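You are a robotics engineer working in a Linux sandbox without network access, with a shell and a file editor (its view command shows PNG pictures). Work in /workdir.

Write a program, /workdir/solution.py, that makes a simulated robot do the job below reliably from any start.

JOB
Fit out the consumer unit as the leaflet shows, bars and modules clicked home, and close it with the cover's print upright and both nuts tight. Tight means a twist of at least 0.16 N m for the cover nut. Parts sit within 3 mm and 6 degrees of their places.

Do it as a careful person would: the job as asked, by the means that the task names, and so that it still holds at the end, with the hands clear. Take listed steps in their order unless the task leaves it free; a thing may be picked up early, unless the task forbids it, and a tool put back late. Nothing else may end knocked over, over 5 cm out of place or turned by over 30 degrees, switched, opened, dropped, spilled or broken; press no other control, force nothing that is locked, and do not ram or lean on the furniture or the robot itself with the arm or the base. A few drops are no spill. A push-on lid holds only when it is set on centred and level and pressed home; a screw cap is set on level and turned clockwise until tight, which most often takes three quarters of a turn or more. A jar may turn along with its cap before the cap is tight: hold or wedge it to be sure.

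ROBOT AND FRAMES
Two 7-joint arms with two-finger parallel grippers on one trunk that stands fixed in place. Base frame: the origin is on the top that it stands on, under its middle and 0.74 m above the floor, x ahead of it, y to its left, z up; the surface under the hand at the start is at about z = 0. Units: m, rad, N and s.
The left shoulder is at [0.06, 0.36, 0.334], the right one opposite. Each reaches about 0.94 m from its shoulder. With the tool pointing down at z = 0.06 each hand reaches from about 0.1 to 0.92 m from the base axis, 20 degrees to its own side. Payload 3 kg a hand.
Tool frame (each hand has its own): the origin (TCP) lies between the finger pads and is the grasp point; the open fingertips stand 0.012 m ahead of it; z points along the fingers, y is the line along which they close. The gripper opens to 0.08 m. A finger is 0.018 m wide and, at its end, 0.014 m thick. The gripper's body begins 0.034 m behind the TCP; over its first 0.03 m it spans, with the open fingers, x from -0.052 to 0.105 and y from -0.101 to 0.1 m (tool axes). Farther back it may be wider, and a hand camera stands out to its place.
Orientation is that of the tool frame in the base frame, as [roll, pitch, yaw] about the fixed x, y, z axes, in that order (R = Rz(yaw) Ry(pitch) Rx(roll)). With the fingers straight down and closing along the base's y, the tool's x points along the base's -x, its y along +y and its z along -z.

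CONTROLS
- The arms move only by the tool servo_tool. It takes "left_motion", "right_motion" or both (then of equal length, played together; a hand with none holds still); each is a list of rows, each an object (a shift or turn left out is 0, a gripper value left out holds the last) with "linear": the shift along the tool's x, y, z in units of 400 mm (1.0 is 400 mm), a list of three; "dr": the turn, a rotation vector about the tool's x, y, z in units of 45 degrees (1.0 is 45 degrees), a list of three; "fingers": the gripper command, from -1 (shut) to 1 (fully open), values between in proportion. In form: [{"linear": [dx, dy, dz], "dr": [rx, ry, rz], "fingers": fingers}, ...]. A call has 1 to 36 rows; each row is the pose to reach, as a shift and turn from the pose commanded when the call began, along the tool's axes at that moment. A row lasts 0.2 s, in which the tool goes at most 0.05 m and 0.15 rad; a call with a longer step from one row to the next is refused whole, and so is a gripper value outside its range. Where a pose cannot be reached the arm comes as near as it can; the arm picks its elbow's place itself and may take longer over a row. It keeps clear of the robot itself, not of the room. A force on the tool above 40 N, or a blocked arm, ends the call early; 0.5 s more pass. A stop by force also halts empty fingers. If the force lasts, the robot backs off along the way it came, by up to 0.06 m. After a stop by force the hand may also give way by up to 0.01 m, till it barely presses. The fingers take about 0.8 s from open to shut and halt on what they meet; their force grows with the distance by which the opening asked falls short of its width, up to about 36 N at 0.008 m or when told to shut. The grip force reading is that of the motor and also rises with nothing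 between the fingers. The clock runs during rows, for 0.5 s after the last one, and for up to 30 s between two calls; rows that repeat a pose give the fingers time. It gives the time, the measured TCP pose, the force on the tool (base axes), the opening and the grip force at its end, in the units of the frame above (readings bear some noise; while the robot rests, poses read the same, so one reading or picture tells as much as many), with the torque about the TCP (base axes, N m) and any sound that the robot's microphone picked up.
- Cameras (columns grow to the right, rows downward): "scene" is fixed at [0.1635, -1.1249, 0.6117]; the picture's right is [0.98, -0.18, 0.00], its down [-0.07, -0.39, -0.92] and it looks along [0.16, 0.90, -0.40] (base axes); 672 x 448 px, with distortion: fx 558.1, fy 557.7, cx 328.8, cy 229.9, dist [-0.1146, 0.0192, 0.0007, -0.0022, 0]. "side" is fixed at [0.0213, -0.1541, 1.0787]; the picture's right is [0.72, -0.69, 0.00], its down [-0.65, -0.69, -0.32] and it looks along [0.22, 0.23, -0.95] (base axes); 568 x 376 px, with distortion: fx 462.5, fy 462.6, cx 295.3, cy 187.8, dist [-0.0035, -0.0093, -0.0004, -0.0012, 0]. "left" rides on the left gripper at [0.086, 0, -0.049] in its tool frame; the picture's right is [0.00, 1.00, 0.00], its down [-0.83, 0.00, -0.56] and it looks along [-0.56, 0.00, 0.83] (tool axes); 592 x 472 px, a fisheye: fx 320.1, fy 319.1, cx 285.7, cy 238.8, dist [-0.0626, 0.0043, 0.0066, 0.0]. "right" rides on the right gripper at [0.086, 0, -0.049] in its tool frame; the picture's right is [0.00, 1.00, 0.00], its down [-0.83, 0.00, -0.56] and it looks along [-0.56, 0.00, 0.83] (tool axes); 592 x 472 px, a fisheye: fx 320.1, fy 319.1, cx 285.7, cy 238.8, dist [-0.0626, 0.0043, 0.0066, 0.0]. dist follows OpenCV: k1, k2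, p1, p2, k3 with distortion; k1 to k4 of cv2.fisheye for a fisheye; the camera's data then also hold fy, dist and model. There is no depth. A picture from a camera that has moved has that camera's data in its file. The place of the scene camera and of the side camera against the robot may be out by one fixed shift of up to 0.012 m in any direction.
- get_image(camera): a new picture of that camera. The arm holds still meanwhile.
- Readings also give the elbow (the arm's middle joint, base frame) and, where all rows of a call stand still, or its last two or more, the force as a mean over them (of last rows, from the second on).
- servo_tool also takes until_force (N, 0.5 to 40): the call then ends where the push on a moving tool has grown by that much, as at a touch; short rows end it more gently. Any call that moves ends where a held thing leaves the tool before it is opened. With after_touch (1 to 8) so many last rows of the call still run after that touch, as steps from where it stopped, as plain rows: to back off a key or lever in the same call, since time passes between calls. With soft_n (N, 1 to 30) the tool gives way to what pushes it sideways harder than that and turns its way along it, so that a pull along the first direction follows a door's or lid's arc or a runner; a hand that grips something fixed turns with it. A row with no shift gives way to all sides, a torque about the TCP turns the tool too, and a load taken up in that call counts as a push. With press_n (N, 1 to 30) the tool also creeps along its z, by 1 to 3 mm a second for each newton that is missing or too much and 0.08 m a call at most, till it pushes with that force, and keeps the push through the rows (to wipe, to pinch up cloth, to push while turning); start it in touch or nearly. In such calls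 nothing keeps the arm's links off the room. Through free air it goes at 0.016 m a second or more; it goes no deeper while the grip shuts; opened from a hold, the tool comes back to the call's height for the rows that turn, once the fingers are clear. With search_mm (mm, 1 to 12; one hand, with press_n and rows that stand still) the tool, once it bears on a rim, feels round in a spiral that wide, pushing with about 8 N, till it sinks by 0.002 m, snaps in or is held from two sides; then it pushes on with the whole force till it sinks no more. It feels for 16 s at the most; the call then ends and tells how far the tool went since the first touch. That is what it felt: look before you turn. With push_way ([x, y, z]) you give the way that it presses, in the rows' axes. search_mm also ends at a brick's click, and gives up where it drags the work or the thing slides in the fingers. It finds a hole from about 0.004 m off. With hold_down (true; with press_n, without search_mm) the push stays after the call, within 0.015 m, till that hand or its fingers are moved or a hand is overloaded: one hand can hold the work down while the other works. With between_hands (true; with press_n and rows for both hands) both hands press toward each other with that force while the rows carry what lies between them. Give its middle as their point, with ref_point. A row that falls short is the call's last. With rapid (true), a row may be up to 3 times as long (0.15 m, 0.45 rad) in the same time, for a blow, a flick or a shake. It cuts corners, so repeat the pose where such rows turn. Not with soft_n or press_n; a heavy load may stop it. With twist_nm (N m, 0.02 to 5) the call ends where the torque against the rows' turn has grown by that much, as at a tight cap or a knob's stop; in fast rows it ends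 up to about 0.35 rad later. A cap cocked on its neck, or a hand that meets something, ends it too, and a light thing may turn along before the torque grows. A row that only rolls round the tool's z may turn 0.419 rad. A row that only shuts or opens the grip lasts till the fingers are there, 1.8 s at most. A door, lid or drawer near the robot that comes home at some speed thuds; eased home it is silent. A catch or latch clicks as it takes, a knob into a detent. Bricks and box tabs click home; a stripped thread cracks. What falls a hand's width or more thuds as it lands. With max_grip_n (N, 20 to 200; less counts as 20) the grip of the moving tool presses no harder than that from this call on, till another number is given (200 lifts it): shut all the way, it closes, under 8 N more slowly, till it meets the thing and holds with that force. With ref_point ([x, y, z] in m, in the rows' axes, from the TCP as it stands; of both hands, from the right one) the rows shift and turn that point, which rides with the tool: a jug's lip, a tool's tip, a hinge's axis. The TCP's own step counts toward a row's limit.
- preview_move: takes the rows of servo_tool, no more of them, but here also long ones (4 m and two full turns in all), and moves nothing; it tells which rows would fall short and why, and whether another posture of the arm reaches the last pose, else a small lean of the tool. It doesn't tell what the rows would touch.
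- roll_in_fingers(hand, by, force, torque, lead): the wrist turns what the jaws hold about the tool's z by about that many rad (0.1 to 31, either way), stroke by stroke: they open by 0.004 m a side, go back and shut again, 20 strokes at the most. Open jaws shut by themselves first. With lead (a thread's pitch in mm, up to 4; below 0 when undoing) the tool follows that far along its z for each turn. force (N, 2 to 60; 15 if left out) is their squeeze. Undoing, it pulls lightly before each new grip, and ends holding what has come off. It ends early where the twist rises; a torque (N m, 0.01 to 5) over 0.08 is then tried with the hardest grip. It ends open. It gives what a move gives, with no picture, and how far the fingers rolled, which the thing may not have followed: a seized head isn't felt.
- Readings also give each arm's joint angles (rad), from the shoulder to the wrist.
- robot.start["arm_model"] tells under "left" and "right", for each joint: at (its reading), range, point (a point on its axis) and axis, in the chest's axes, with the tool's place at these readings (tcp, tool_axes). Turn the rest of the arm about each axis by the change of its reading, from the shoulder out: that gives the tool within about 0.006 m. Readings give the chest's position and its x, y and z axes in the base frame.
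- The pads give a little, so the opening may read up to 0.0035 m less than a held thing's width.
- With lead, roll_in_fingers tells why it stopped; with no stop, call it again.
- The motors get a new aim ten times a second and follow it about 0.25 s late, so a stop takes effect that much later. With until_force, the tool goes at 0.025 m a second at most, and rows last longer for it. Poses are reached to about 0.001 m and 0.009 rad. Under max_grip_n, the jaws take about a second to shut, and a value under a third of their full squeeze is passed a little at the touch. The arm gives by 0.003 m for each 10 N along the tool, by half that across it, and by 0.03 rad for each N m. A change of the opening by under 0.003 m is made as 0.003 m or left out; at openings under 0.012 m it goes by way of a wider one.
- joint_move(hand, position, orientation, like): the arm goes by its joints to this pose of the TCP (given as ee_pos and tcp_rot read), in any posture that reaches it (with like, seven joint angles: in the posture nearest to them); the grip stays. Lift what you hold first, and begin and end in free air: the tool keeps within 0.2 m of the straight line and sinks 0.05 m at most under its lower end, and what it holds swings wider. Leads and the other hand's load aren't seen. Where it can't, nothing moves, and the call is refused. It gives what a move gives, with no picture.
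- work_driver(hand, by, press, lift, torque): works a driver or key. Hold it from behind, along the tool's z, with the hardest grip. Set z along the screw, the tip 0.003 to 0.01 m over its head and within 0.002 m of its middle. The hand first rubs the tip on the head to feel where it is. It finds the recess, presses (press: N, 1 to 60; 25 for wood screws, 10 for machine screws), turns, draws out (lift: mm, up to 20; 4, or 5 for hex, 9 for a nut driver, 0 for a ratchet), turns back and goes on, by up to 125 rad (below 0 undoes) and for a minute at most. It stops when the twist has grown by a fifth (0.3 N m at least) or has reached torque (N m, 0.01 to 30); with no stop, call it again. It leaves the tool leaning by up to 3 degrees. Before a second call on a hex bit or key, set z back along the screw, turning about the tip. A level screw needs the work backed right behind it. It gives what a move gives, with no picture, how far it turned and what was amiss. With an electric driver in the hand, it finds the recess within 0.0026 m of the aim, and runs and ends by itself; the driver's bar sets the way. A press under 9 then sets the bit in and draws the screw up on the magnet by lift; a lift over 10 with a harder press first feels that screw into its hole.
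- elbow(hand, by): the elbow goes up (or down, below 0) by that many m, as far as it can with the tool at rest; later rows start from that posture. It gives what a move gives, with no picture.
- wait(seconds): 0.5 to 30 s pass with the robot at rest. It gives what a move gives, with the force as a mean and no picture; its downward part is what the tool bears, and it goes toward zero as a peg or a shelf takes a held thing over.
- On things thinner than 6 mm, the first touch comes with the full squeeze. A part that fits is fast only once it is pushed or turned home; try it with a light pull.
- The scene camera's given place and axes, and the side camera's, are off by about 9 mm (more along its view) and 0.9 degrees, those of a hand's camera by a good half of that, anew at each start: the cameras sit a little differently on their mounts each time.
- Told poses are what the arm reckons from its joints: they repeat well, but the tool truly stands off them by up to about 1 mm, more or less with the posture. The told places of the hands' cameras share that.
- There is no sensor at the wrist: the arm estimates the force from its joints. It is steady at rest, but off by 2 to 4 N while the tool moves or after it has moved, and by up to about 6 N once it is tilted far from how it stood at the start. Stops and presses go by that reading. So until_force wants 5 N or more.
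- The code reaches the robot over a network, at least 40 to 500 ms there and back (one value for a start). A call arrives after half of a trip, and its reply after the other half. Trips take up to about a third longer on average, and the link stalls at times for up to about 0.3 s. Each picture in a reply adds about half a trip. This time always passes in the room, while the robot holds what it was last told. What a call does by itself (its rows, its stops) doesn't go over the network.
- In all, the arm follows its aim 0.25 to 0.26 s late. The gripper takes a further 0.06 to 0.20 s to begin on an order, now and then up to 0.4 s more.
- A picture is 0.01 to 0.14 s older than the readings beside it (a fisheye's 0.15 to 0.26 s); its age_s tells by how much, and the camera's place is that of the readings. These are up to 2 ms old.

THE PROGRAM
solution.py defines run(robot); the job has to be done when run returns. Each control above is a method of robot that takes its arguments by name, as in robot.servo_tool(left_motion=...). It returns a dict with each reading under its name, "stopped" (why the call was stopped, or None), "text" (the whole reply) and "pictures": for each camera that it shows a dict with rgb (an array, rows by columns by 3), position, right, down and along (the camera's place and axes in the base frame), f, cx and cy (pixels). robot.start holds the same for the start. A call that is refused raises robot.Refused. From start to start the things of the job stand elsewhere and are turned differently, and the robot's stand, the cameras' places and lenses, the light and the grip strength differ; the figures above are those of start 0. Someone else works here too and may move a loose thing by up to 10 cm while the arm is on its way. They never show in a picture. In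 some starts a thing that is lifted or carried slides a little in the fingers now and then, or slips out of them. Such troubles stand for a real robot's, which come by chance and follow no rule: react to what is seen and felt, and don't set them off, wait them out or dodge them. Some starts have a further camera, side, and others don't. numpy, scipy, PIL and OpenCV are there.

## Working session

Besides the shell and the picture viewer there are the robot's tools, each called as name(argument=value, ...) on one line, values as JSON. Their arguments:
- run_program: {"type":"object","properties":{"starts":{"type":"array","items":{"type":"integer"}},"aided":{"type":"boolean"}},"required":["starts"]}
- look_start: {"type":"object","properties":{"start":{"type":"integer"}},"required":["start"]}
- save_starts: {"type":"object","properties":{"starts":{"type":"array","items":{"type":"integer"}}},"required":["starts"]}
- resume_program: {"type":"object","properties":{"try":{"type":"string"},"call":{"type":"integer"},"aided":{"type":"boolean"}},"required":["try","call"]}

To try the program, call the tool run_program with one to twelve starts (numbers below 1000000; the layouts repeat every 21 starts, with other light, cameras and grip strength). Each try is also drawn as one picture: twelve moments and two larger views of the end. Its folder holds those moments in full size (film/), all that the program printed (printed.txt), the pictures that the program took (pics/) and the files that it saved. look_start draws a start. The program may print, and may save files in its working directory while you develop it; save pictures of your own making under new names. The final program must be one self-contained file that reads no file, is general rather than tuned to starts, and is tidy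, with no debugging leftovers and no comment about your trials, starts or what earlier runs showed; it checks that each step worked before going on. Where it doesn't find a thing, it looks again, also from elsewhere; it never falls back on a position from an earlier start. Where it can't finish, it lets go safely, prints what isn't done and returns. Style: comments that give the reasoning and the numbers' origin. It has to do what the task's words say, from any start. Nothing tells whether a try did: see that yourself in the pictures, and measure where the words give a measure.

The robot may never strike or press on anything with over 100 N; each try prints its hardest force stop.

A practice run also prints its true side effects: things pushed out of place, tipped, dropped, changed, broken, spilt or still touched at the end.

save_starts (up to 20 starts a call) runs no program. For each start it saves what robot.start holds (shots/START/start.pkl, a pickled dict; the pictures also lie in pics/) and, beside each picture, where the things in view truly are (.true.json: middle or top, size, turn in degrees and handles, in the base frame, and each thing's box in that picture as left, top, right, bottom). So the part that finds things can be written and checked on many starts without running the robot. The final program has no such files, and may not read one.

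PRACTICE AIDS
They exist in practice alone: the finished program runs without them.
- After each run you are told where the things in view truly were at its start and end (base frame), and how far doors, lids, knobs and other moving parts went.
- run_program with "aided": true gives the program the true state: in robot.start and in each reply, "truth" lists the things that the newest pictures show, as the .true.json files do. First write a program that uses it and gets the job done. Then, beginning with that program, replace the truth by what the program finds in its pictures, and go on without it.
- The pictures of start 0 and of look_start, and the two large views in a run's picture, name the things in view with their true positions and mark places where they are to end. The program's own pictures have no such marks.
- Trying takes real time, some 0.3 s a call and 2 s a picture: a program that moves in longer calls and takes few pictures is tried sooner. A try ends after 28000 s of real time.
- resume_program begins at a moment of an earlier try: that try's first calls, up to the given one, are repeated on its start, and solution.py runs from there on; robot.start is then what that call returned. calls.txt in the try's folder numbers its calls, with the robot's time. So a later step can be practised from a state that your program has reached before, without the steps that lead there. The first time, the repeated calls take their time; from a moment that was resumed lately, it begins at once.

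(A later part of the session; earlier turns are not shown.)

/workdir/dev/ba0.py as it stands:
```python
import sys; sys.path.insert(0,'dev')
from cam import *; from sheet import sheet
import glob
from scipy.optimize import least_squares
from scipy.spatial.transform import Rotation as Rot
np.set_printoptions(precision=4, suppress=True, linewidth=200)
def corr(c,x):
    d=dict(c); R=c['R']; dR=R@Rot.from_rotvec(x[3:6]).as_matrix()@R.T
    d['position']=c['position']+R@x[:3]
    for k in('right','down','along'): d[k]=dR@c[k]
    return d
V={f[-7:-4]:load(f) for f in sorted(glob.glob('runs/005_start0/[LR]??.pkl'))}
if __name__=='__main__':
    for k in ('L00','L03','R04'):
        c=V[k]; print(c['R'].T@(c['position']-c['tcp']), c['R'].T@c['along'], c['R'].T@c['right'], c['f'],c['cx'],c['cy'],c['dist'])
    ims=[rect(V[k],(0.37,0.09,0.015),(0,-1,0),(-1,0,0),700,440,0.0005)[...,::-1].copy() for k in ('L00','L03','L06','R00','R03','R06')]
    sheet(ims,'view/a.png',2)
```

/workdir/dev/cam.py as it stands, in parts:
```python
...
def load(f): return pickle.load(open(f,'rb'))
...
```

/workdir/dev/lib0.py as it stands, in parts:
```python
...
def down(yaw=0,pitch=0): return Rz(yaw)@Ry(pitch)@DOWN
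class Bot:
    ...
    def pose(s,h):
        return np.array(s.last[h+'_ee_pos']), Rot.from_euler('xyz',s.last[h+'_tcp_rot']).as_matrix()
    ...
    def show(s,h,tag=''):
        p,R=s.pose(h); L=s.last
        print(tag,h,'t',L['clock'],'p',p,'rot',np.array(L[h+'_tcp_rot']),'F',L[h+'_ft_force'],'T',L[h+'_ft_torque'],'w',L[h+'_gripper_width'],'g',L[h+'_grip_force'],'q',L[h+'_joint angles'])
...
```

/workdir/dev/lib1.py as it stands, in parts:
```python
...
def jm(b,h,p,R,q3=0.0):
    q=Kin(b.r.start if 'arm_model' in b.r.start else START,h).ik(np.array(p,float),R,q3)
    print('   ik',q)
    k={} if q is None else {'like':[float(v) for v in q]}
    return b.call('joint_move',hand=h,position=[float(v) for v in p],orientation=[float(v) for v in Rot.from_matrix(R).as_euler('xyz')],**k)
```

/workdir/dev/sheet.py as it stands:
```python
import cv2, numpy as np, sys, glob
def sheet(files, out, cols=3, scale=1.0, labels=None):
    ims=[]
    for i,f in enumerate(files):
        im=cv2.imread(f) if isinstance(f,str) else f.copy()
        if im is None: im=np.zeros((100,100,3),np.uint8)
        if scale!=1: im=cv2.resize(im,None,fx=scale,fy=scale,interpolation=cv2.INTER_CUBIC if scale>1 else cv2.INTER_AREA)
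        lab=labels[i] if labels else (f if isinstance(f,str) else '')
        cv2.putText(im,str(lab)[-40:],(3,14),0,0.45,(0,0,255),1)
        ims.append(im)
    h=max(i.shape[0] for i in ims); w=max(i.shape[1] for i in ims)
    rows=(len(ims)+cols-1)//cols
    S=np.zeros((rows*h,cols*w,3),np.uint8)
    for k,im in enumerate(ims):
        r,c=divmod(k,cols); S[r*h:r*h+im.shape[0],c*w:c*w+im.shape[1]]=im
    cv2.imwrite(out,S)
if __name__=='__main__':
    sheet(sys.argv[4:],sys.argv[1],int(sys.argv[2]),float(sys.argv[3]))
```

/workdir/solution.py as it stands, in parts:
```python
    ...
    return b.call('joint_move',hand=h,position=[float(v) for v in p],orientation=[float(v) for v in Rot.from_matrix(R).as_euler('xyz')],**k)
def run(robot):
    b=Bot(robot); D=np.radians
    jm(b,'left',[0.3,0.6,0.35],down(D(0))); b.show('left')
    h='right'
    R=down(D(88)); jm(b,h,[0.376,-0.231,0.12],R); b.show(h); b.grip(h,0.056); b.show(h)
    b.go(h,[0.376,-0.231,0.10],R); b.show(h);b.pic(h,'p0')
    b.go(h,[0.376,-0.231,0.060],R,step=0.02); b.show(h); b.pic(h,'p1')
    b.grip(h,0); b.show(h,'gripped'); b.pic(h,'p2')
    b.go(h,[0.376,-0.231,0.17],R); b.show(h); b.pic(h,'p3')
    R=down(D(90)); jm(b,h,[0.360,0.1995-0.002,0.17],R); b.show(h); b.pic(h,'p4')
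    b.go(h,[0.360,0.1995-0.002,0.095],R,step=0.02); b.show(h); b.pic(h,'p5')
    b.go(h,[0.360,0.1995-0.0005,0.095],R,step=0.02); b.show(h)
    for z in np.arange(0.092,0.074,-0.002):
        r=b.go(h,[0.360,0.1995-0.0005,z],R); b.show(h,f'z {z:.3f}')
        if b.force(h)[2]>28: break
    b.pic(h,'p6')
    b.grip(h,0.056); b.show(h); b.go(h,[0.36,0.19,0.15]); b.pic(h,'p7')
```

```bash
cd /workdir; cat runs/007_start0/printed.txt | cut -c1-260
```

```text
   ik [-0.7855 -0.6789  0.      2.653  -0.0001  1.1675 -0.7857]
 left t 2.9 p [0.2996 0.6001 0.3497] rot [ 3.14   0.    -3.141] F [1.9, -0.8, -0.3] T [0.02, 0.14, -0.07] w 0.08 g 0.1 q [-0.77, -0.679, -0.014, 2.653, -0.012, 1.166, -0.777]
   ik [ 0.3876 -0.1276  0.      2.9121  0.      0.3571 -1.1483]
 right t 5.4 p [ 0.3757 -0.2313  0.1198] rot [-3.14  -0.002 -1.602] F [0.0, -1.3, 2.1] T [0.19, -0.07, 0.18] w 0.08 g 0.0 q [0.398, -0.127, -0.014, 2.913, -0.012, 0.356, -1.143]
 right t 6.6 p [ 0.3759 -0.2313  0.1199] rot [-3.14  -0.002 -1.604] F [-0.1, -1.3, 2.1] T [0.19, -0.08, 0.18] w 0.0561 g 0.1 q [0.4, -0.127, -0.014, 2.913, -0.01, 0.356, -1.143]
 right t 7.6 p [ 0.3766 -0.2307  0.0996] rot [-3.14  -0.002 -1.604] F [-0.9, -1.4, 1.9] T [0.28, -0.03, 0.25] w 0.0561 g 0.2 q [0.4, -0.042, -0.012, 2.906, -0.007, 0.278, -1.143]
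 right t 9.4 p [ 0.3752 -0.2316  0.0598] rot [ 3.14   0.003 -1.611] F [-1.2, -1.2, 0.7] T [0.07, -0.03, 0.42] w 0.0561 g 0.1 q [0.389, 0.126, 0.002, 2.887, 0.03, 0.129, -1.169]
gripped right t 11.6 p [ 0.3751 -0.2315  0.0602] rot [ 3.14   0.003 -1.609] F [-2.2, -1.3, 2.2] T [0.12, -0.13, 0.36] w 0.045 g 36.3 q [0.389, 0.124, 0.003, 2.889, 0.03, 0.129, -1.169]
 right t 13.6 p [ 0.376  -0.2306  0.1695] rot [ 3.14   0.003 -1.611] F [-0.3, -2.7, -1.8] T [0.28, -0.12, -0.02] w 0.045 g 36.1 q [0.387, -0.312, 0.0, 2.901, 0.007, 0.553, -1.15]
   ik [ 1.0773  0.4465  0.      1.8893  0.0001  0.8058 -0.4936]
 right t 16.9 p [0.3595 0.1976 0.1699] rot [-3.141 -0.004 -1.574] F [0.3, -1.8, -1.3] T [0.35, -0.15, 0.13] w 0.045 g 36.0 q [1.049, 0.449, 0.031, 1.885, -0.021, 0.81, -0.476]
 right t 19.1 p [0.3604 0.1981 0.0949] rot [-3.14   0.004 -1.566] F [-0.9, -1.5, 0.2] T [0.18, -0.18, 0.08] w 0.045 g 35.8 q [1.038, 0.583, 0.04, 1.892, -0.035, 0.663, -0.476]
 right t 20.5 p [0.3602 0.1979 0.0953] rot [-3.141  0.003 -1.574] F [-0.8, -1.3, 0.0] T [0.26, -0.19, 0.08] w 0.045 g 35.8 q [1.04, 0.581, 0.038, 1.894, -0.033, 0.665, -0.469]
z 0.092 right t 21.5 p [0.3601 0.1985 0.0914] rot [ 3.141 -0.005 -1.567] F [-0.3, -4.2, 1.4] T [0.11, -0.25, 0.11] w 0.045 g 36.2 q [1.044, 0.593, 0.037, 1.883, -0.038, 0.67, -0.469]
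z 0.090 right t 22.5 p [0.3604 0.1987 0.0899] rot [-3.142 -0.003 -1.574] F [-1.5, -5.6, 1.0] T [-0.07, -0.11, 0.24] w 0.045 g 36.2 q [1.044, 0.597, 0.037, 1.883, -0.037, 0.667, -0.464]
z 0.088 right t 23.6 p [0.3599 0.1985 0.0886] rot [-3.142 -0.003 -1.574] F [-1.0, -7.1, 2.4] T [-0.08, -0.05, 0.19] w 0.045 g 36.0 q [1.044, 0.599, 0.037, 1.883, -0.037, 0.663, -0.464]
z 0.086 right t 24.6 p [0.3599 0.1985 0.0861] rot [-3.14  -0.003 -1.572] F [-1.0, -8.0, 2.4] T [0.03, -0.07, -0.01] w 0.045 g 35.9 q [1.044, 0.602, 0.037, 1.883, -0.04, 0.658, -0.464]
z 0.084 right t 25.8 p [0.3607 0.1986 0.0839] rot [ 3.138  0.003 -1.571] F [-1.4, -10.6, 3.0] T [-0.02, -0.03, 0.07] w 0.045 g 36.2 q [1.037, 0.607, 0.042, 1.885, -0.033, 0.648, -0.475]
z 0.082 right t 26.8 p [0.3604 0.1988 0.083 ] rot [ 3.141  0.002 -1.571] F [-1.0, -11.3, 5.0] T [0.02, -0.02, 0.03] w 0.045 g 35.9 q [1.038, 0.609, 0.04, 1.885, -0.037, 0.648, -0.469]
z 0.080 right t 27.8 p [0.3603 0.1989 0.083 ] rot [-3.14   0.    -1.573] F [-2.2, -14.1, 10.8] T [-0.01, 0.03, 0.06] w 0.045 g 35.9 q [1.042, 0.609, 0.038, 1.883, -0.038, 0.649, -0.466]
z 0.078 right t 28.8 p [0.3603 0.1992 0.0828] rot [-3.138  0.002 -1.572] F [-2.4, -17.6, 20.0] T [-0.05, 0.02, 0.07] w 0.045 g 36.1 q [1.042, 0.609, 0.038, 1.885, -0.04, 0.646, -0.464]
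    servo_tool {'stopped': 'stopped in row 1 (right hand): the force on the tool passed its limit at 41 N (the readings are from after the stop); the commanded pose is now the measured one', 'heard': 'snap', 'stops so far': '1, the hardest at 41 N', 'stopped i
z 0.076 right t 30.2 p [0.3604 0.1986 0.081 ] rot [ 3.14   0.012 -1.572] F [-2.2, -4.1, 2.0] T [0.17, -0.1, 0.31] w 0.045 g 35.9 q [1.031, 0.611, 0.045, 1.89, -0.035, 0.632, -0.471]
    servo_tool {'stops so far': '1, the hardest at 41 N'}
 right t 31.9 p [0.3604 0.1987 0.0811] rot [-3.141  0.012 -1.572] F [-1.5, -1.9, 2.3] T [0.13, -0.11, 0.32] w 0.0561 g 0.0 q [1.031, 0.611, 0.045, 1.89, -0.035, 0.632, -0.471]
    servo_tool {'stops so far': '1, the hardest at 41 N'}
```

```bash
cd /workdir; python3 - <<'E'
import sys; sys.path.insert(0,'dev')
from meas import *
sheet([load(f'runs/007_start0/p{k}.pkl')['rgb'][::-1,::-1,::-1].copy() for k in (0,1,2,3,4,5,6,7)],'view/a.png',3,1.1)
E
```

```text
(no output)
```

View /workdir/view/a.png

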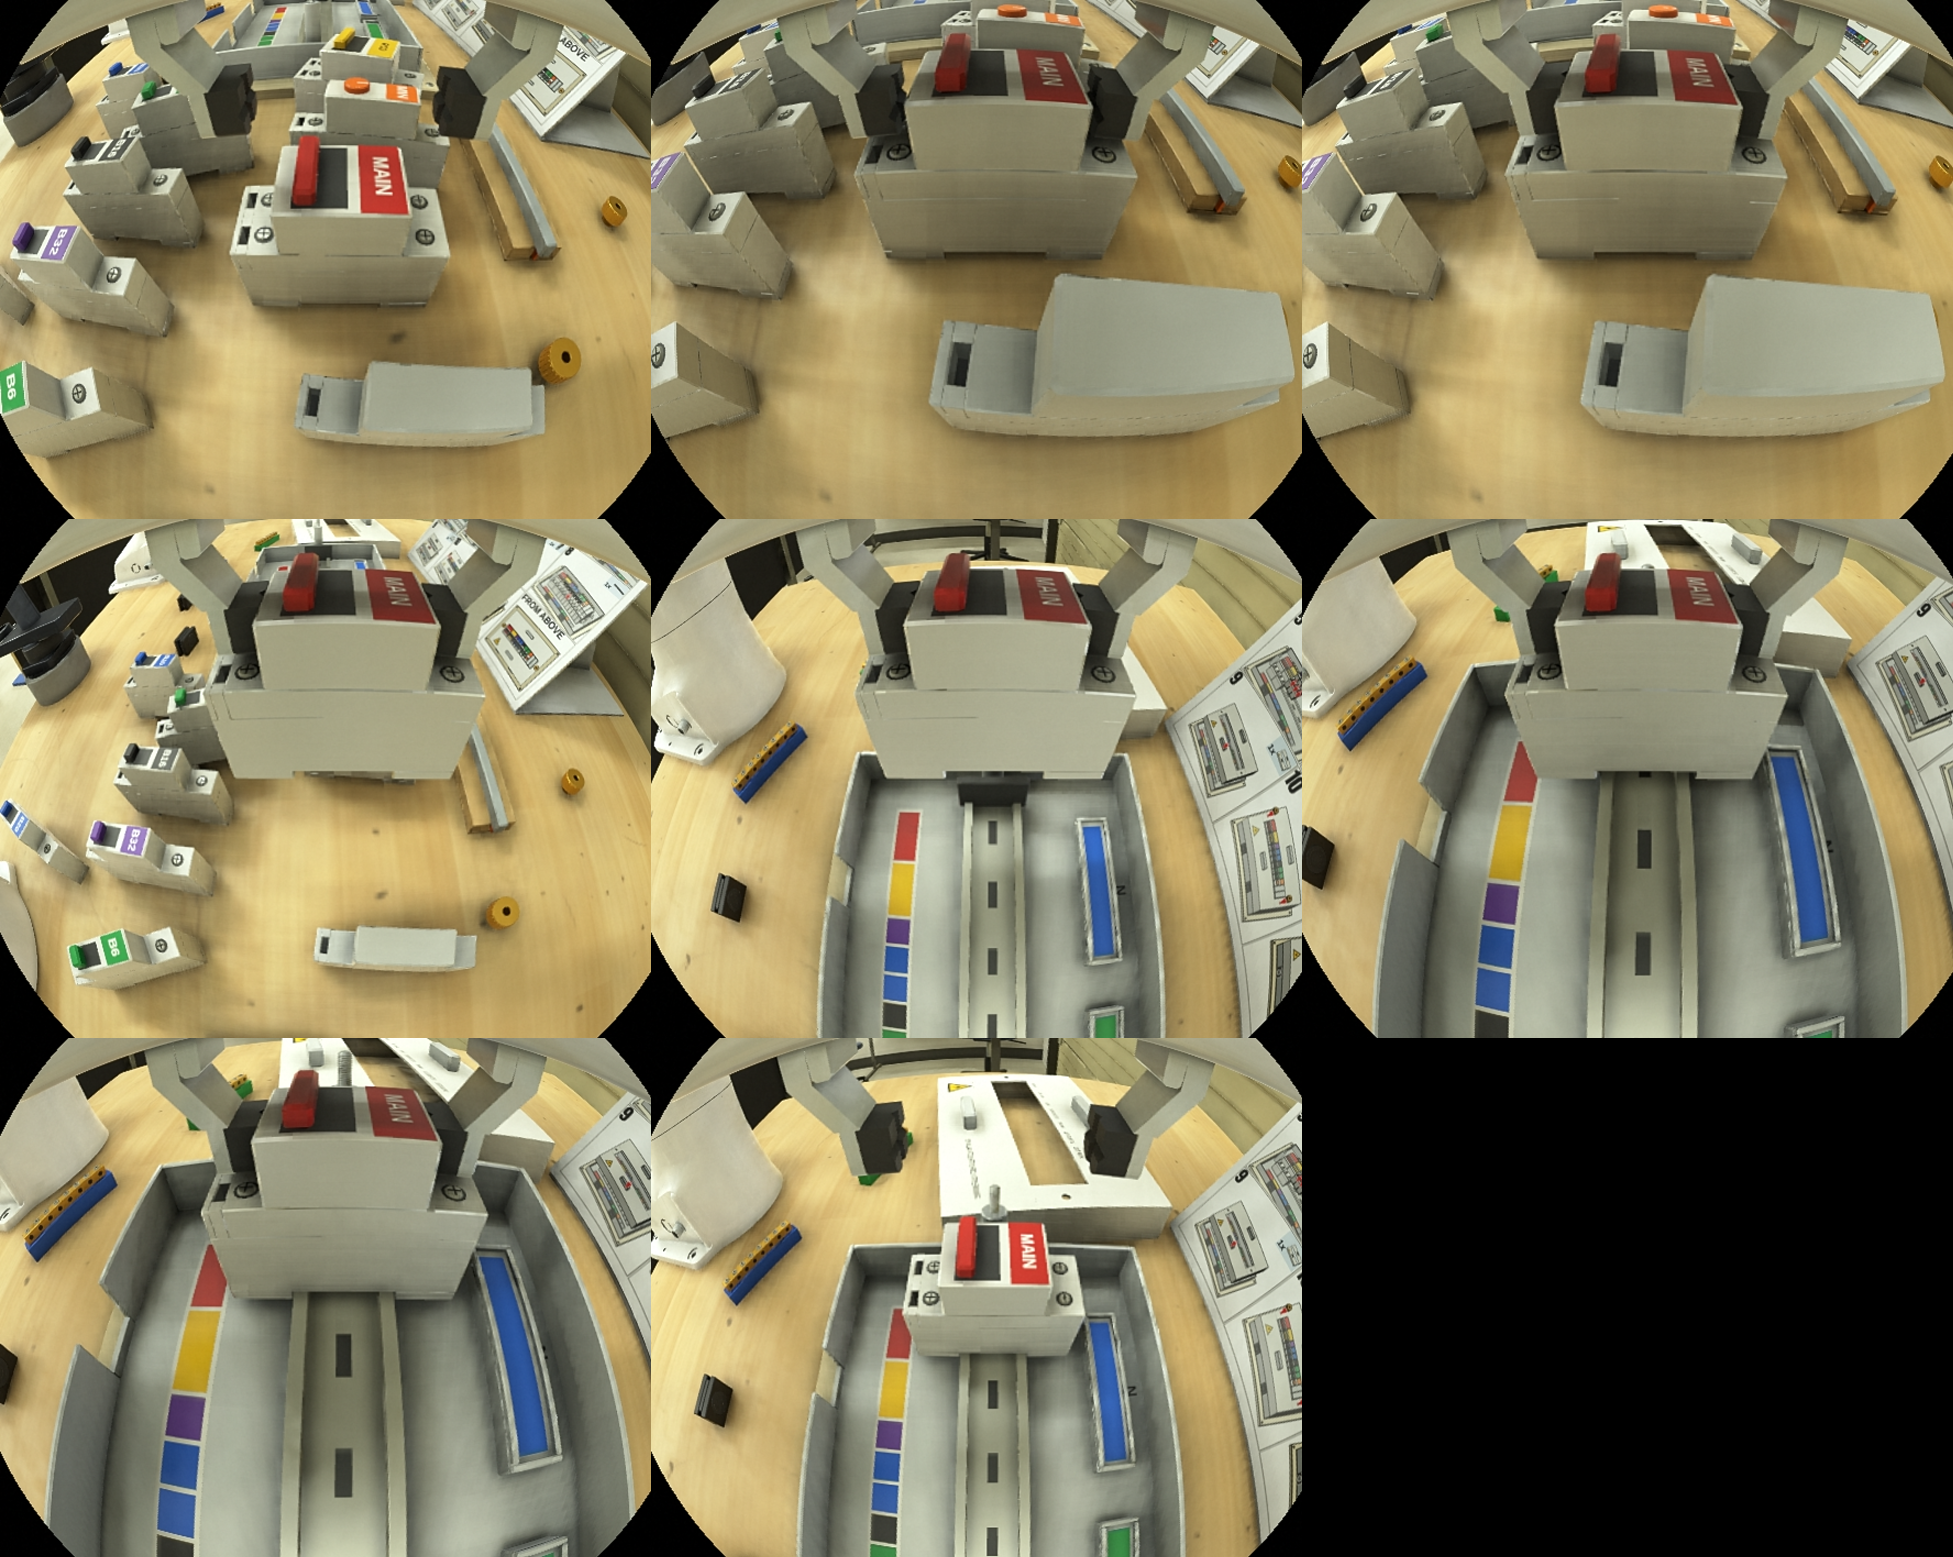

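```bash
cd /workdir; python3 - <<'E'
import json,glob,numpy as np
objs=[]
for s in range(20):
    seen={}
    for f in glob.glob(f'/workdir/shots/{s}/pics/*.true.json'):
        for t in json.load(open(f))['things']: seen[(t['name'],tuple(t['centre']))]=t
    for t in seen.values():
        n=t['name']; c=t['centre']
        if 'cover' in n or 'comb' in n: continue
        z=0.027 if n.endswith(' bar') else 0.024 if 'inlet' in n else 0.06
        objs.append((s,n[:5],c[0],c[1],z,t['yaw']))
open('dev/e4.py','w').write('OBJ='+repr(objs)+'''
def run(robot):
    b=Bot(robot); D=np.radians; out=[]
    jm(b,'left',[0.27,0.63,0.38],down(D(50))); jm(b,'right',[0.27,-0.63,0.38],down(D(-50))); b.show('left'); b.show('right')
    for h,sg in (('right',1),('left',-1)):
        jm(b,h,[0.36,0,0.2],down(D(90*sg))); b.show(h)
        p0,R0=b.pose(h)
        for o in OBJ:
            s,n,x,y,z,yaw=o
            d=np.hypot(x-0.06,y+0.36*sg)
            if x>0.33 and d>0.31 and d<0.6: continue
            if d<0.2: continue
            R=down(D(yaw+(180 if sg>0 else 0)))
            rows=[]
            for zz in (0.18,z+0.05,z):
                rows.append({'linear':list(R0.T@(np.array([x,y,zz])-p0)/0.4),'dr':list(Rot.from_matrix(R0.T@R).as_rotvec()/(np.pi/4))})
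            r=robot.preview_move(**{h+'_motion':rows})
            out.append((h,o,r['text']))
        jm(b,h,[0.27,-0.63*sg,0.38],down(D(-50*sg)))
    pickle.dump(out,open('prev.pkl','wb'))
''')
E
cat dev/lib0.py dev/lib1.py dev/e4.py > solution.py
```

```text
(no output)
```

run_program(starts=[0])

```text
start 0: the program ran to its end; ended at 157 s after 420 calls; force stops 0; side effects: none; picture: runs/008_start0/film.png
truly, at the start (base frame, m): cable inlet middle [0.166, 0.137, 0.012], turned -92.0 degrees; cable inlet middle [0.208, 0.014, 0.012], turned -101.0 degrees; comb busbar middle [0.485, -0.17, 0.015], turned -90.0 degrees; consumer unit cover middle [0.396, 0.43, 0.028], turned -83.0 degrees; neutral bar middle [0.164, 0.264, 0.011], turned -122.0 degrees; earth bar middle [0.252, 0.406, 0.011], turned -110.0 degrees; red main switch middle [0.376, -0.231, 0.037], turned -92.0 degrees; yellow trip switch middle [0.394, -0.103, 0.037], turned -107.0 degrees; purple marked breaker middle [0.251, -0.254, 0.037], turned -94.0 degrees; blue marked breaker middle [0.224, -0.096, 0.037], turned -100.0 degrees; blue marked breaker middle [0.137, -0.246, 0.037], turned -113.0 degrees; black marked breaker middle [0.259, -0.199, 0.037], turned -97.0 degrees; green marked breaker middle [0.25, -0.321, 0.037], turned -65.0 degrees; green marked breaker middle [0.282, -0.149, 0.037], turned -80.0 degrees; stair timer module middle [0.393, -0.168, 0.035], turned -98.0 degrees; blank module middle [0.402, -0.306, 0.033], turned -99.0 degrees
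truly, at the end (base frame, m): cable inlet middle [0.166, 0.137, 0.012], turned -92.0 degrees; cable inlet middle [0.208, 0.014, 0.012], turned -101.0 degrees; comb busbar middle [0.485, -0.17, 0.015], turned -90.0 degrees; consumer unit cover middle [0.396, 0.43, 0.028], turned -83.0 degrees; neutral bar middle [0.164, 0.264, 0.011], turned -122.0 degrees; earth bar middle [0.252, 0.406, 0.011], turned -110.0 degrees; red main switch middle [0.376, -0.231, 0.037], turned -92.0 degrees; yellow trip switch middle [0.394, -0.103, 0.037], turned -107.0 degrees; purple marked breaker middle [0.251, -0.254, 0.037], turned -94.0 degrees; blue marked breaker middle [0.224, -0.096, 0.037], turned -100.0 degrees; blue marked breaker middle [0.137, -0.246, 0.037], turned -113.0 degrees; black marked breaker middle [0.259, -0.199, 0.037], turned -97.0 degrees; green marked breaker middle [0.25, -0.321, 0.037], turned -65.0 degrees; green marked breaker middle [0.282, -0.149, 0.037], turned -80.0 degrees; stair timer module middle [0.393, -0.168, 0.035], turned -98.0 degrees; blank module middle [0.402, -0.306, 0.033], turned -99.0 degrees
   ik [-0.9098 -0.6859  0.      2.5803 -0.0001  1.2472 -0.0373]
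   ik [-0.9099 -0.686   0.      2.5802  0.      1.2473 -0.0373]
 left t 5.3 p [0.2698 0.6297 0.3798] rot [ 3.14  -0.002 -2.269] F [2.3, -0.2, -1.3] T [-0.08, 0.18, -0.08] w 0.08 g 0.1 q [-0.895, -0.686, -0.01, 2.58, -0.009, 1.25, -0.028]
 right t 5.3 p [ 0.2699 -0.63    0.3802] rot [-3.14   0.002  2.265] F [0.1, -0.8, 1.2] T [0.2, 0.01, 0.11] w 0.08 g 0.1 q [-0.897, -0.686, -0.01, 2.58, -0.009, 1.246, -0.024]
   ik [ 0.8762 -0.0278  0.      2.4844  0.0001  0.6849 -0.6946]
 right t 9.2 p [0.3601 0.0005 0.2001] rot [-3.138  0.    -1.574] F [0.0, -3.0, 0.1] T [0.41, -0.12, 0.15] w 0.08 g 0.1 q [0.819, -0.028, 0.059, 2.484, -0.002, 0.682, -0.689]
   ik [-0.9099 -0.686   0.      2.5802  0.      1.2473 -0.0373]
   ik [ 0.8763 -0.0277  0.      2.4845 -0.      0.6848 -0.6947]
 left t 71.3 p [0.3595 0.0002 0.1999] rot [3.14  0.    1.574] F [1.4, -0.1, -0.5] T [-0.19, 0.2, -0.02] w 0.08 g 0.1 q [0.761, -0.03, 0.117, 2.487, 0.003, 0.682, -0.693]
   ik [-0.9098 -0.6859  0.      2.5803 -0.0001  1.2472 -0.0373]
```

```bash
cd /workdir; python3 - <<'E'
import pickle,numpy as np,collections,re,cv2
out=pickle.load(open('runs/008_start0/prev.pkl','rb'))
print(collections.Counter(re.sub(r'[0-9.]+','#',t)[:300] for h,o,t in out).most_common(14))
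im=np.full((2*420,1300,3),255,np.uint8)
for h,o,t in out:
    s,n,x,y,z,yaw=o; r=0 if h=='right' else 420
    p=np.array([650-y*1000,r+420-x*1000]); a=np.radians(yaw); d=np.array([-np.cos(a),np.sin(a)])*8
    col=(0,160,0) if 'fall short' not in t else (0,0,255) if 'no clear posture' in t else (0,160,255)
    cv2.line(im,tuple((p-d).astype(int)),tuple((p+d).astype(int)),col,2 if z>0.05 else 1); cv2.circle(im,tuple(p.astype(int)),2,col,-1)
for r in(0,420):
    for y in(-360,0,360): cv2.circle(im,(650-y,r+420-(60 if y else 0)),60,(0,0,0),1)
cv2.imwrite('view/a.png',im)
E
```

```text
[('every row is in reach', 232), ("right hand would fall short: row #, #, # (row #: the arm would meet the robot's body; short by # m and # rad; another posture of the arm reaches the last pose)", 31), ('left hand would fall short: row #, #, # (row #: the arm would meet the other arm; short by # m and # rad; no clear posture reaches the last pose from here)', 29), ('left hand would fall short: row #, #, # (row #: the arm would meet the other arm; short by # m and # rad; no clear posture reaches the last pose from here; it does with the tool turned by [-#, #, #] rad about the base axes)', 18), ('right hand would fall short: row #, #, # (row #: joint #, # at its end (# is at the shoulder); short by # m and # rad; another posture of the arm reaches the last pose)', 17), ('right hand would fall short: row #, #, # (row #: the arm would meet the other arm; short by # m and # rad; no clear posture reaches the last pose from here)', 15), ('left hand would fall short: row #, #, # (row #: the arm is stretched; short by # m and # rad; no clear posture reaches the last pose from here)', 11), ('right hand would fall short: row #, #, # (row #: the arm would meet the other arm; short by # m and # rad; no clear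 posture reaches the last pose from here; it does with the tool turned by [#, #, #] rad about the base axes)', 8), ('left hand would fall short: row #, #, # (row #: the arm would meet the other arm; short by # m and # rad; no clear posture reaches the last pose from here; it does with the tool turned by [#, #, #] rad about the base axes)', 8), ('left hand would fall short: row #, #, # (row #: the arm would meet the other arm; short by # m and # rad; no clear posture reaches the last pose from here; it does with the tool turned by [-#, -#, #] rad about the base axes)', 6), ('left hand would fall short: row #, #, # (row #: joint #, # at its end (# is at the shoulder); short by # m and # rad; another posture of the arm reaches the last pose)', 5), ('right hand would fall short: row #, # (row #: joint #, # at its end (# is at the shoulder); short by # m and # rad; another posture of the arm reaches the last pose)', 4), ('left hand would fall short: row #, #, # (row #: the arm is stretched; short by # m and # rad; no clear posture reaches the last pose from here; it does with the tool turned by [-#, -#, #] rad about the base axes)', 4), ('right hand would fall short: row # (row #: joint # at its end (# is at the shoulder); short by # m and # rad; another posture of the arm reaches the last pose)', 3)]
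```

View /workdir/view/a.png

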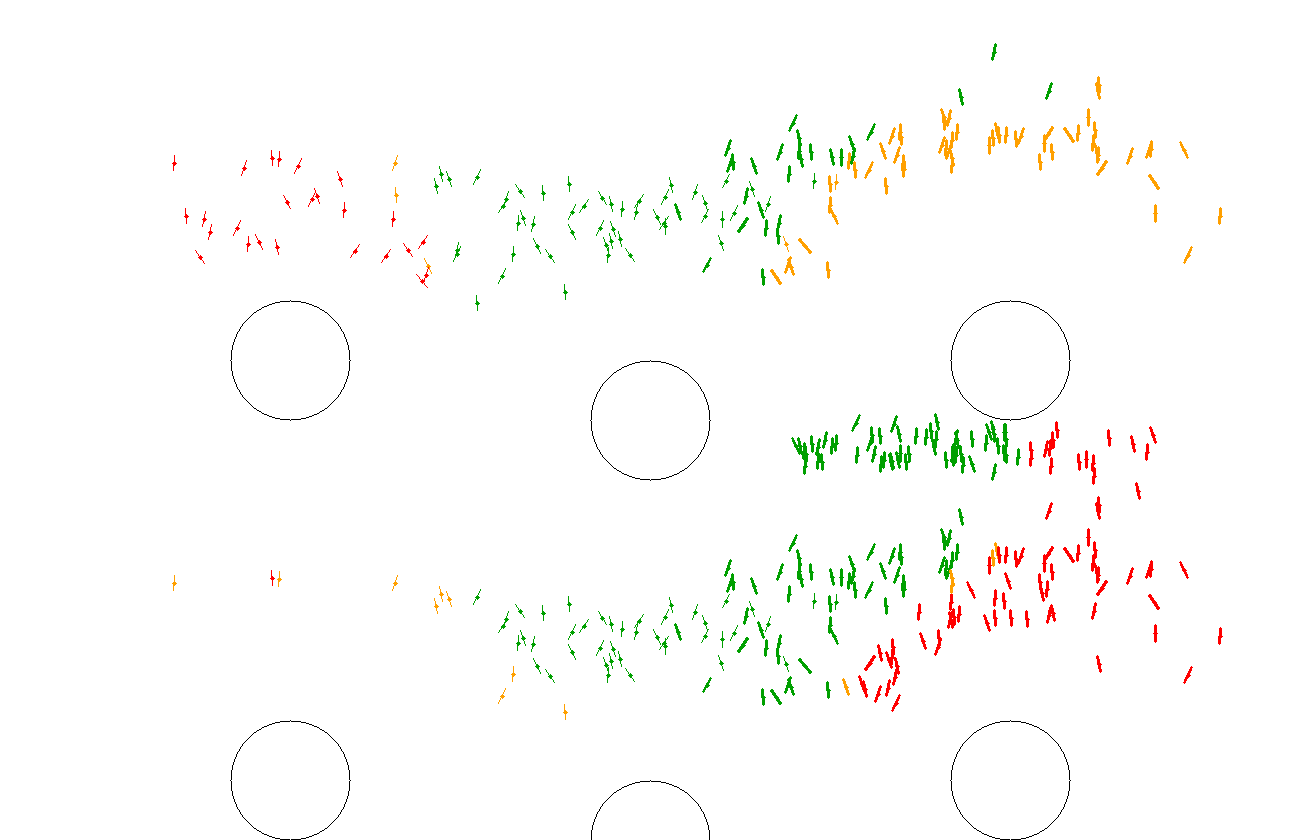

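```bash
cd /workdir; python3 - <<'E'
import pickle,numpy as np
np.set_printoptions(precision=3, suppress=True, linewidth=200)
for s in range(20):
    d=pickle.load(open(f'shots/{s}/start.pkl','rb')); p=d['pictures']
    print(s,np.array(d['left_ee_pos']),np.array(d['right_ee_pos']),np.array(d['left_tcp_rot']),d['chest position'],np.array(d['arm_model']['left']['point'][0]),p['left']['rgb'].shape,p['left']['f'],p['left']['dist'],p['right']['f'],p['left']['model'],list(p), d.get('head pan, tilt'))
import sys; sys.path.insert(0,'dev')
from sheet import sheet
sheet([f'shots/{s}/pics/000_scene.png' for s in range(1,13)],'view/a.png',3,0.9)
sheet([f'shots/{s}/pics/000_right.png' for s in range(20)],'view/b.png',5,0.65)
E
```

```text
0 [0.631 0.093 0.297] [ 0.414 -0.377  0.356] [ 3.14   0.    -3.141] [0.0001, 0.0, 0.334] [0.06 0.36 0.  ] (472, 592, 3) 320.1 [-0.063  0.004  0.007  0.   ] 320.1 fisheye ['scene', 'right', 'left', 'side'] None
1 [ 0.561 -0.036  0.307] [ 0.468 -0.482  0.287] [-3.141  0.    -3.142] [-0.0, 0.0001, 0.3339] [0.06 0.36 0.  ] (472, 592, 3) 320.1 [-0.063  0.004  0.007  0.   ] 320.1 fisheye ['scene', 'right', 'left', 'side'] [0.11, 1.131]
2 [ 0.618 -0.012  0.36 ] [ 0.366 -0.484  0.368] [-3.141  0.     3.142] [0.0, 0.0002, 0.3339] [0.06 0.36 0.  ] (472, 592, 3) 320.1 [-0.063  0.004  0.007  0.   ] 320.1 fisheye ['scene', 'right', 'left', 'side'] None
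3 [ 0.557 -0.054  0.335] [ 0.415 -0.544  0.324] [3.142 0.    3.141] [0.0001, -0.0001, 0.334] [0.06 0.36 0.  ] (472, 592, 3) 320.1 [-0.063  0.004  0.007  0.   ] 320.1 fisheye ['scene', 'right', 'left', 'side'] None
4 [ 0.544 -0.035  0.298] [ 0.376 -0.391  0.361] [3.14  0.    3.141] [-0.0001, 0.0001, 0.334] [0.06 0.36 0.  ] (472, 592, 3) 320.1 [-0.063  0.004  0.007  0.   ] 320.1 fisheye ['scene', 'right', 'left', 'side'] None
5 [ 0.645 -0.001  0.308] [ 0.346 -0.525  0.379] [ 3.142  0.    -3.142] [0.0001, -0.0, 0.3339] [0.06 0.36 0.  ] (472, 592, 3) 320.1 [-0.063  0.004  0.007  0.   ] 320.1 fisheye ['scene', 'right', 'left', 'side'] None
6 [0.596 0.118 0.316] [ 0.465 -0.249  0.349] [-3.141  0.    -3.142] [-0.0001, 0.0, 0.3338] [0.06 0.36 0.  ] (472, 592, 3) 320.1 [-0.063  0.004  0.007  0.   ] 320.1 fisheye ['scene', 'right', 'left', 'side'] None
7 [0.619 0.008 0.344] [ 0.436 -0.507  0.303] [-3.142  0.    -3.141] [-0.0, 0.0002, 0.334] [0.06 0.36 0.  ] (472, 592, 3) 320.1 [-0.063  0.004  0.007  0.   ] 320.1 fisheye ['scene', 'right', 'left', 'side'] None
8 [ 0.485 -0.003  0.287] [ 0.346 -0.385  0.355] [-3.141  0.     3.141] [-0.0, -0.0, 0.3341] [0.06 0.36 0.  ] (472, 592, 3) 320.1 [-0.063  0.004  0.007  0.   ] 320.1 fisheye ['scene', 'right', 'left', 'side'] None
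9 [ 0.538 -0.058  0.357] [ 0.348 -0.415  0.324] [ 3.141  0.    -3.14 ] [0.0002, -0.0001, 0.3338] [0.06 0.36 0.  ] (472, 592, 3) 320.1 [-0.063  0.004  0.007  0.   ] 320.1 fisheye ['scene', 'right', 'left', 'side'] None
10 [ 0.557 -0.06   0.356] [ 0.476 -0.501  0.338] [3.141 0.    3.141] [-0.0, 0.0001, 0.334] [0.06 0.36 0.  ] (472, 592, 3) 320.1 [-0.063  0.004  0.007  0.   ] 320.1 fisheye ['scene', 'right', 'left', 'side'] None
11 [ 0.532 -0.031  0.35 ] [ 0.424 -0.548  0.32 ] [3.141 0.    3.141] [0.0001, 0.0001, 0.3339] [0.06 0.36 0.  ] (472, 592, 3) 320.1 [-0.063  0.004  0.007  0.   ] 320.1 fisheye ['scene', 'right', 'left', 'side'] None
12 [0.558 0.048 0.321] [ 0.458 -0.321  0.301] [-3.141  0.     3.142] [-0.0001, 0.0001, 0.334] [0.06 0.36 0.  ] (472, 592, 3) 320.1 [-0.063  0.004  0.007  0.   ] 320.1 fisheye ['scene', 'right', 'left', 'side'] [0.134, 1.141]
13 [0.567 0.037 0.375] [ 0.439 -0.378  0.378] [ 3.14  -0.002 -3.142] [-0.0001, -0.0001, 0.3341] [0.06 0.36 0.  ] (472, 592, 3) 320.1 [-0.063  0.004  0.007  0.   ] 320.1 fisheye ['scene', 'right', 'left', 'side'] None
14 [ 0.544 -0.02   0.33 ] [ 0.387 -0.449  0.388] [3.141 0.004 3.141] [0.0001, -0.0001, 0.334] [0.06 0.36 0.  ] (472, 592, 3) 320.1 [-0.063  0.004  0.007  0.   ] 320.1 fisheye ['scene', 'right', 'left', 'side'] None
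15 [ 0.63  -0.051  0.293] [ 0.405 -0.432  0.353] [ 3.142  0.    -3.141] [-0.0001, 0.0002, 0.3342] [0.06 0.36 0.  ] (472, 592, 3) 320.1 [-0.063  0.004  0.007  0.   ] 320.1 fisheye ['scene', 'right', 'left', 'side'] None
16 [ 0.479 -0.076  0.358] [ 0.378 -0.4    0.323] [-3.14   0.    -3.141] [-0.0, 0.0, 0.3341] [0.06 0.36 0.  ] (472, 592, 3) 320.1 [-0.063  0.004  0.007  0.   ] 320.1 fisheye ['scene', 'right', 'left', 'side'] None
17 [0.656 0.03  0.285] [ 0.512 -0.391  0.371] [3.142 0.    3.142] [-0.0002, 0.0002, 0.334] [0.06 0.36 0.  ] (472, 592, 3) 320.1 [-0.063  0.004  0.007  0.   ] 320.1 fisheye ['scene', 'right', 'left', 'side'] None
18 [ 0.57  -0.017  0.286] [ 0.369 -0.458  0.333] [ 3.141  0.    -3.141] [0.0003, -0.0001, 0.3341] [0.06 0.36 0.  ] (472, 592, 3) 320.1 [-0.063  0.004  0.007  0.   ] 320.1 fisheye ['scene', 'right', 'left', 'side'] None
19 [0.484 0.024 0.338] [ 0.405 -0.386  0.361] [ 3.142  0.    -3.141] [0.0, 0.0001, 0.3342] [0.06 0.36 0.  ] (472, 592, 3) 320.1 [-0.063  0.004  0.007  0.   ] 320.1 fisheye ['scene', 'right', 'left', 'side'] None
```

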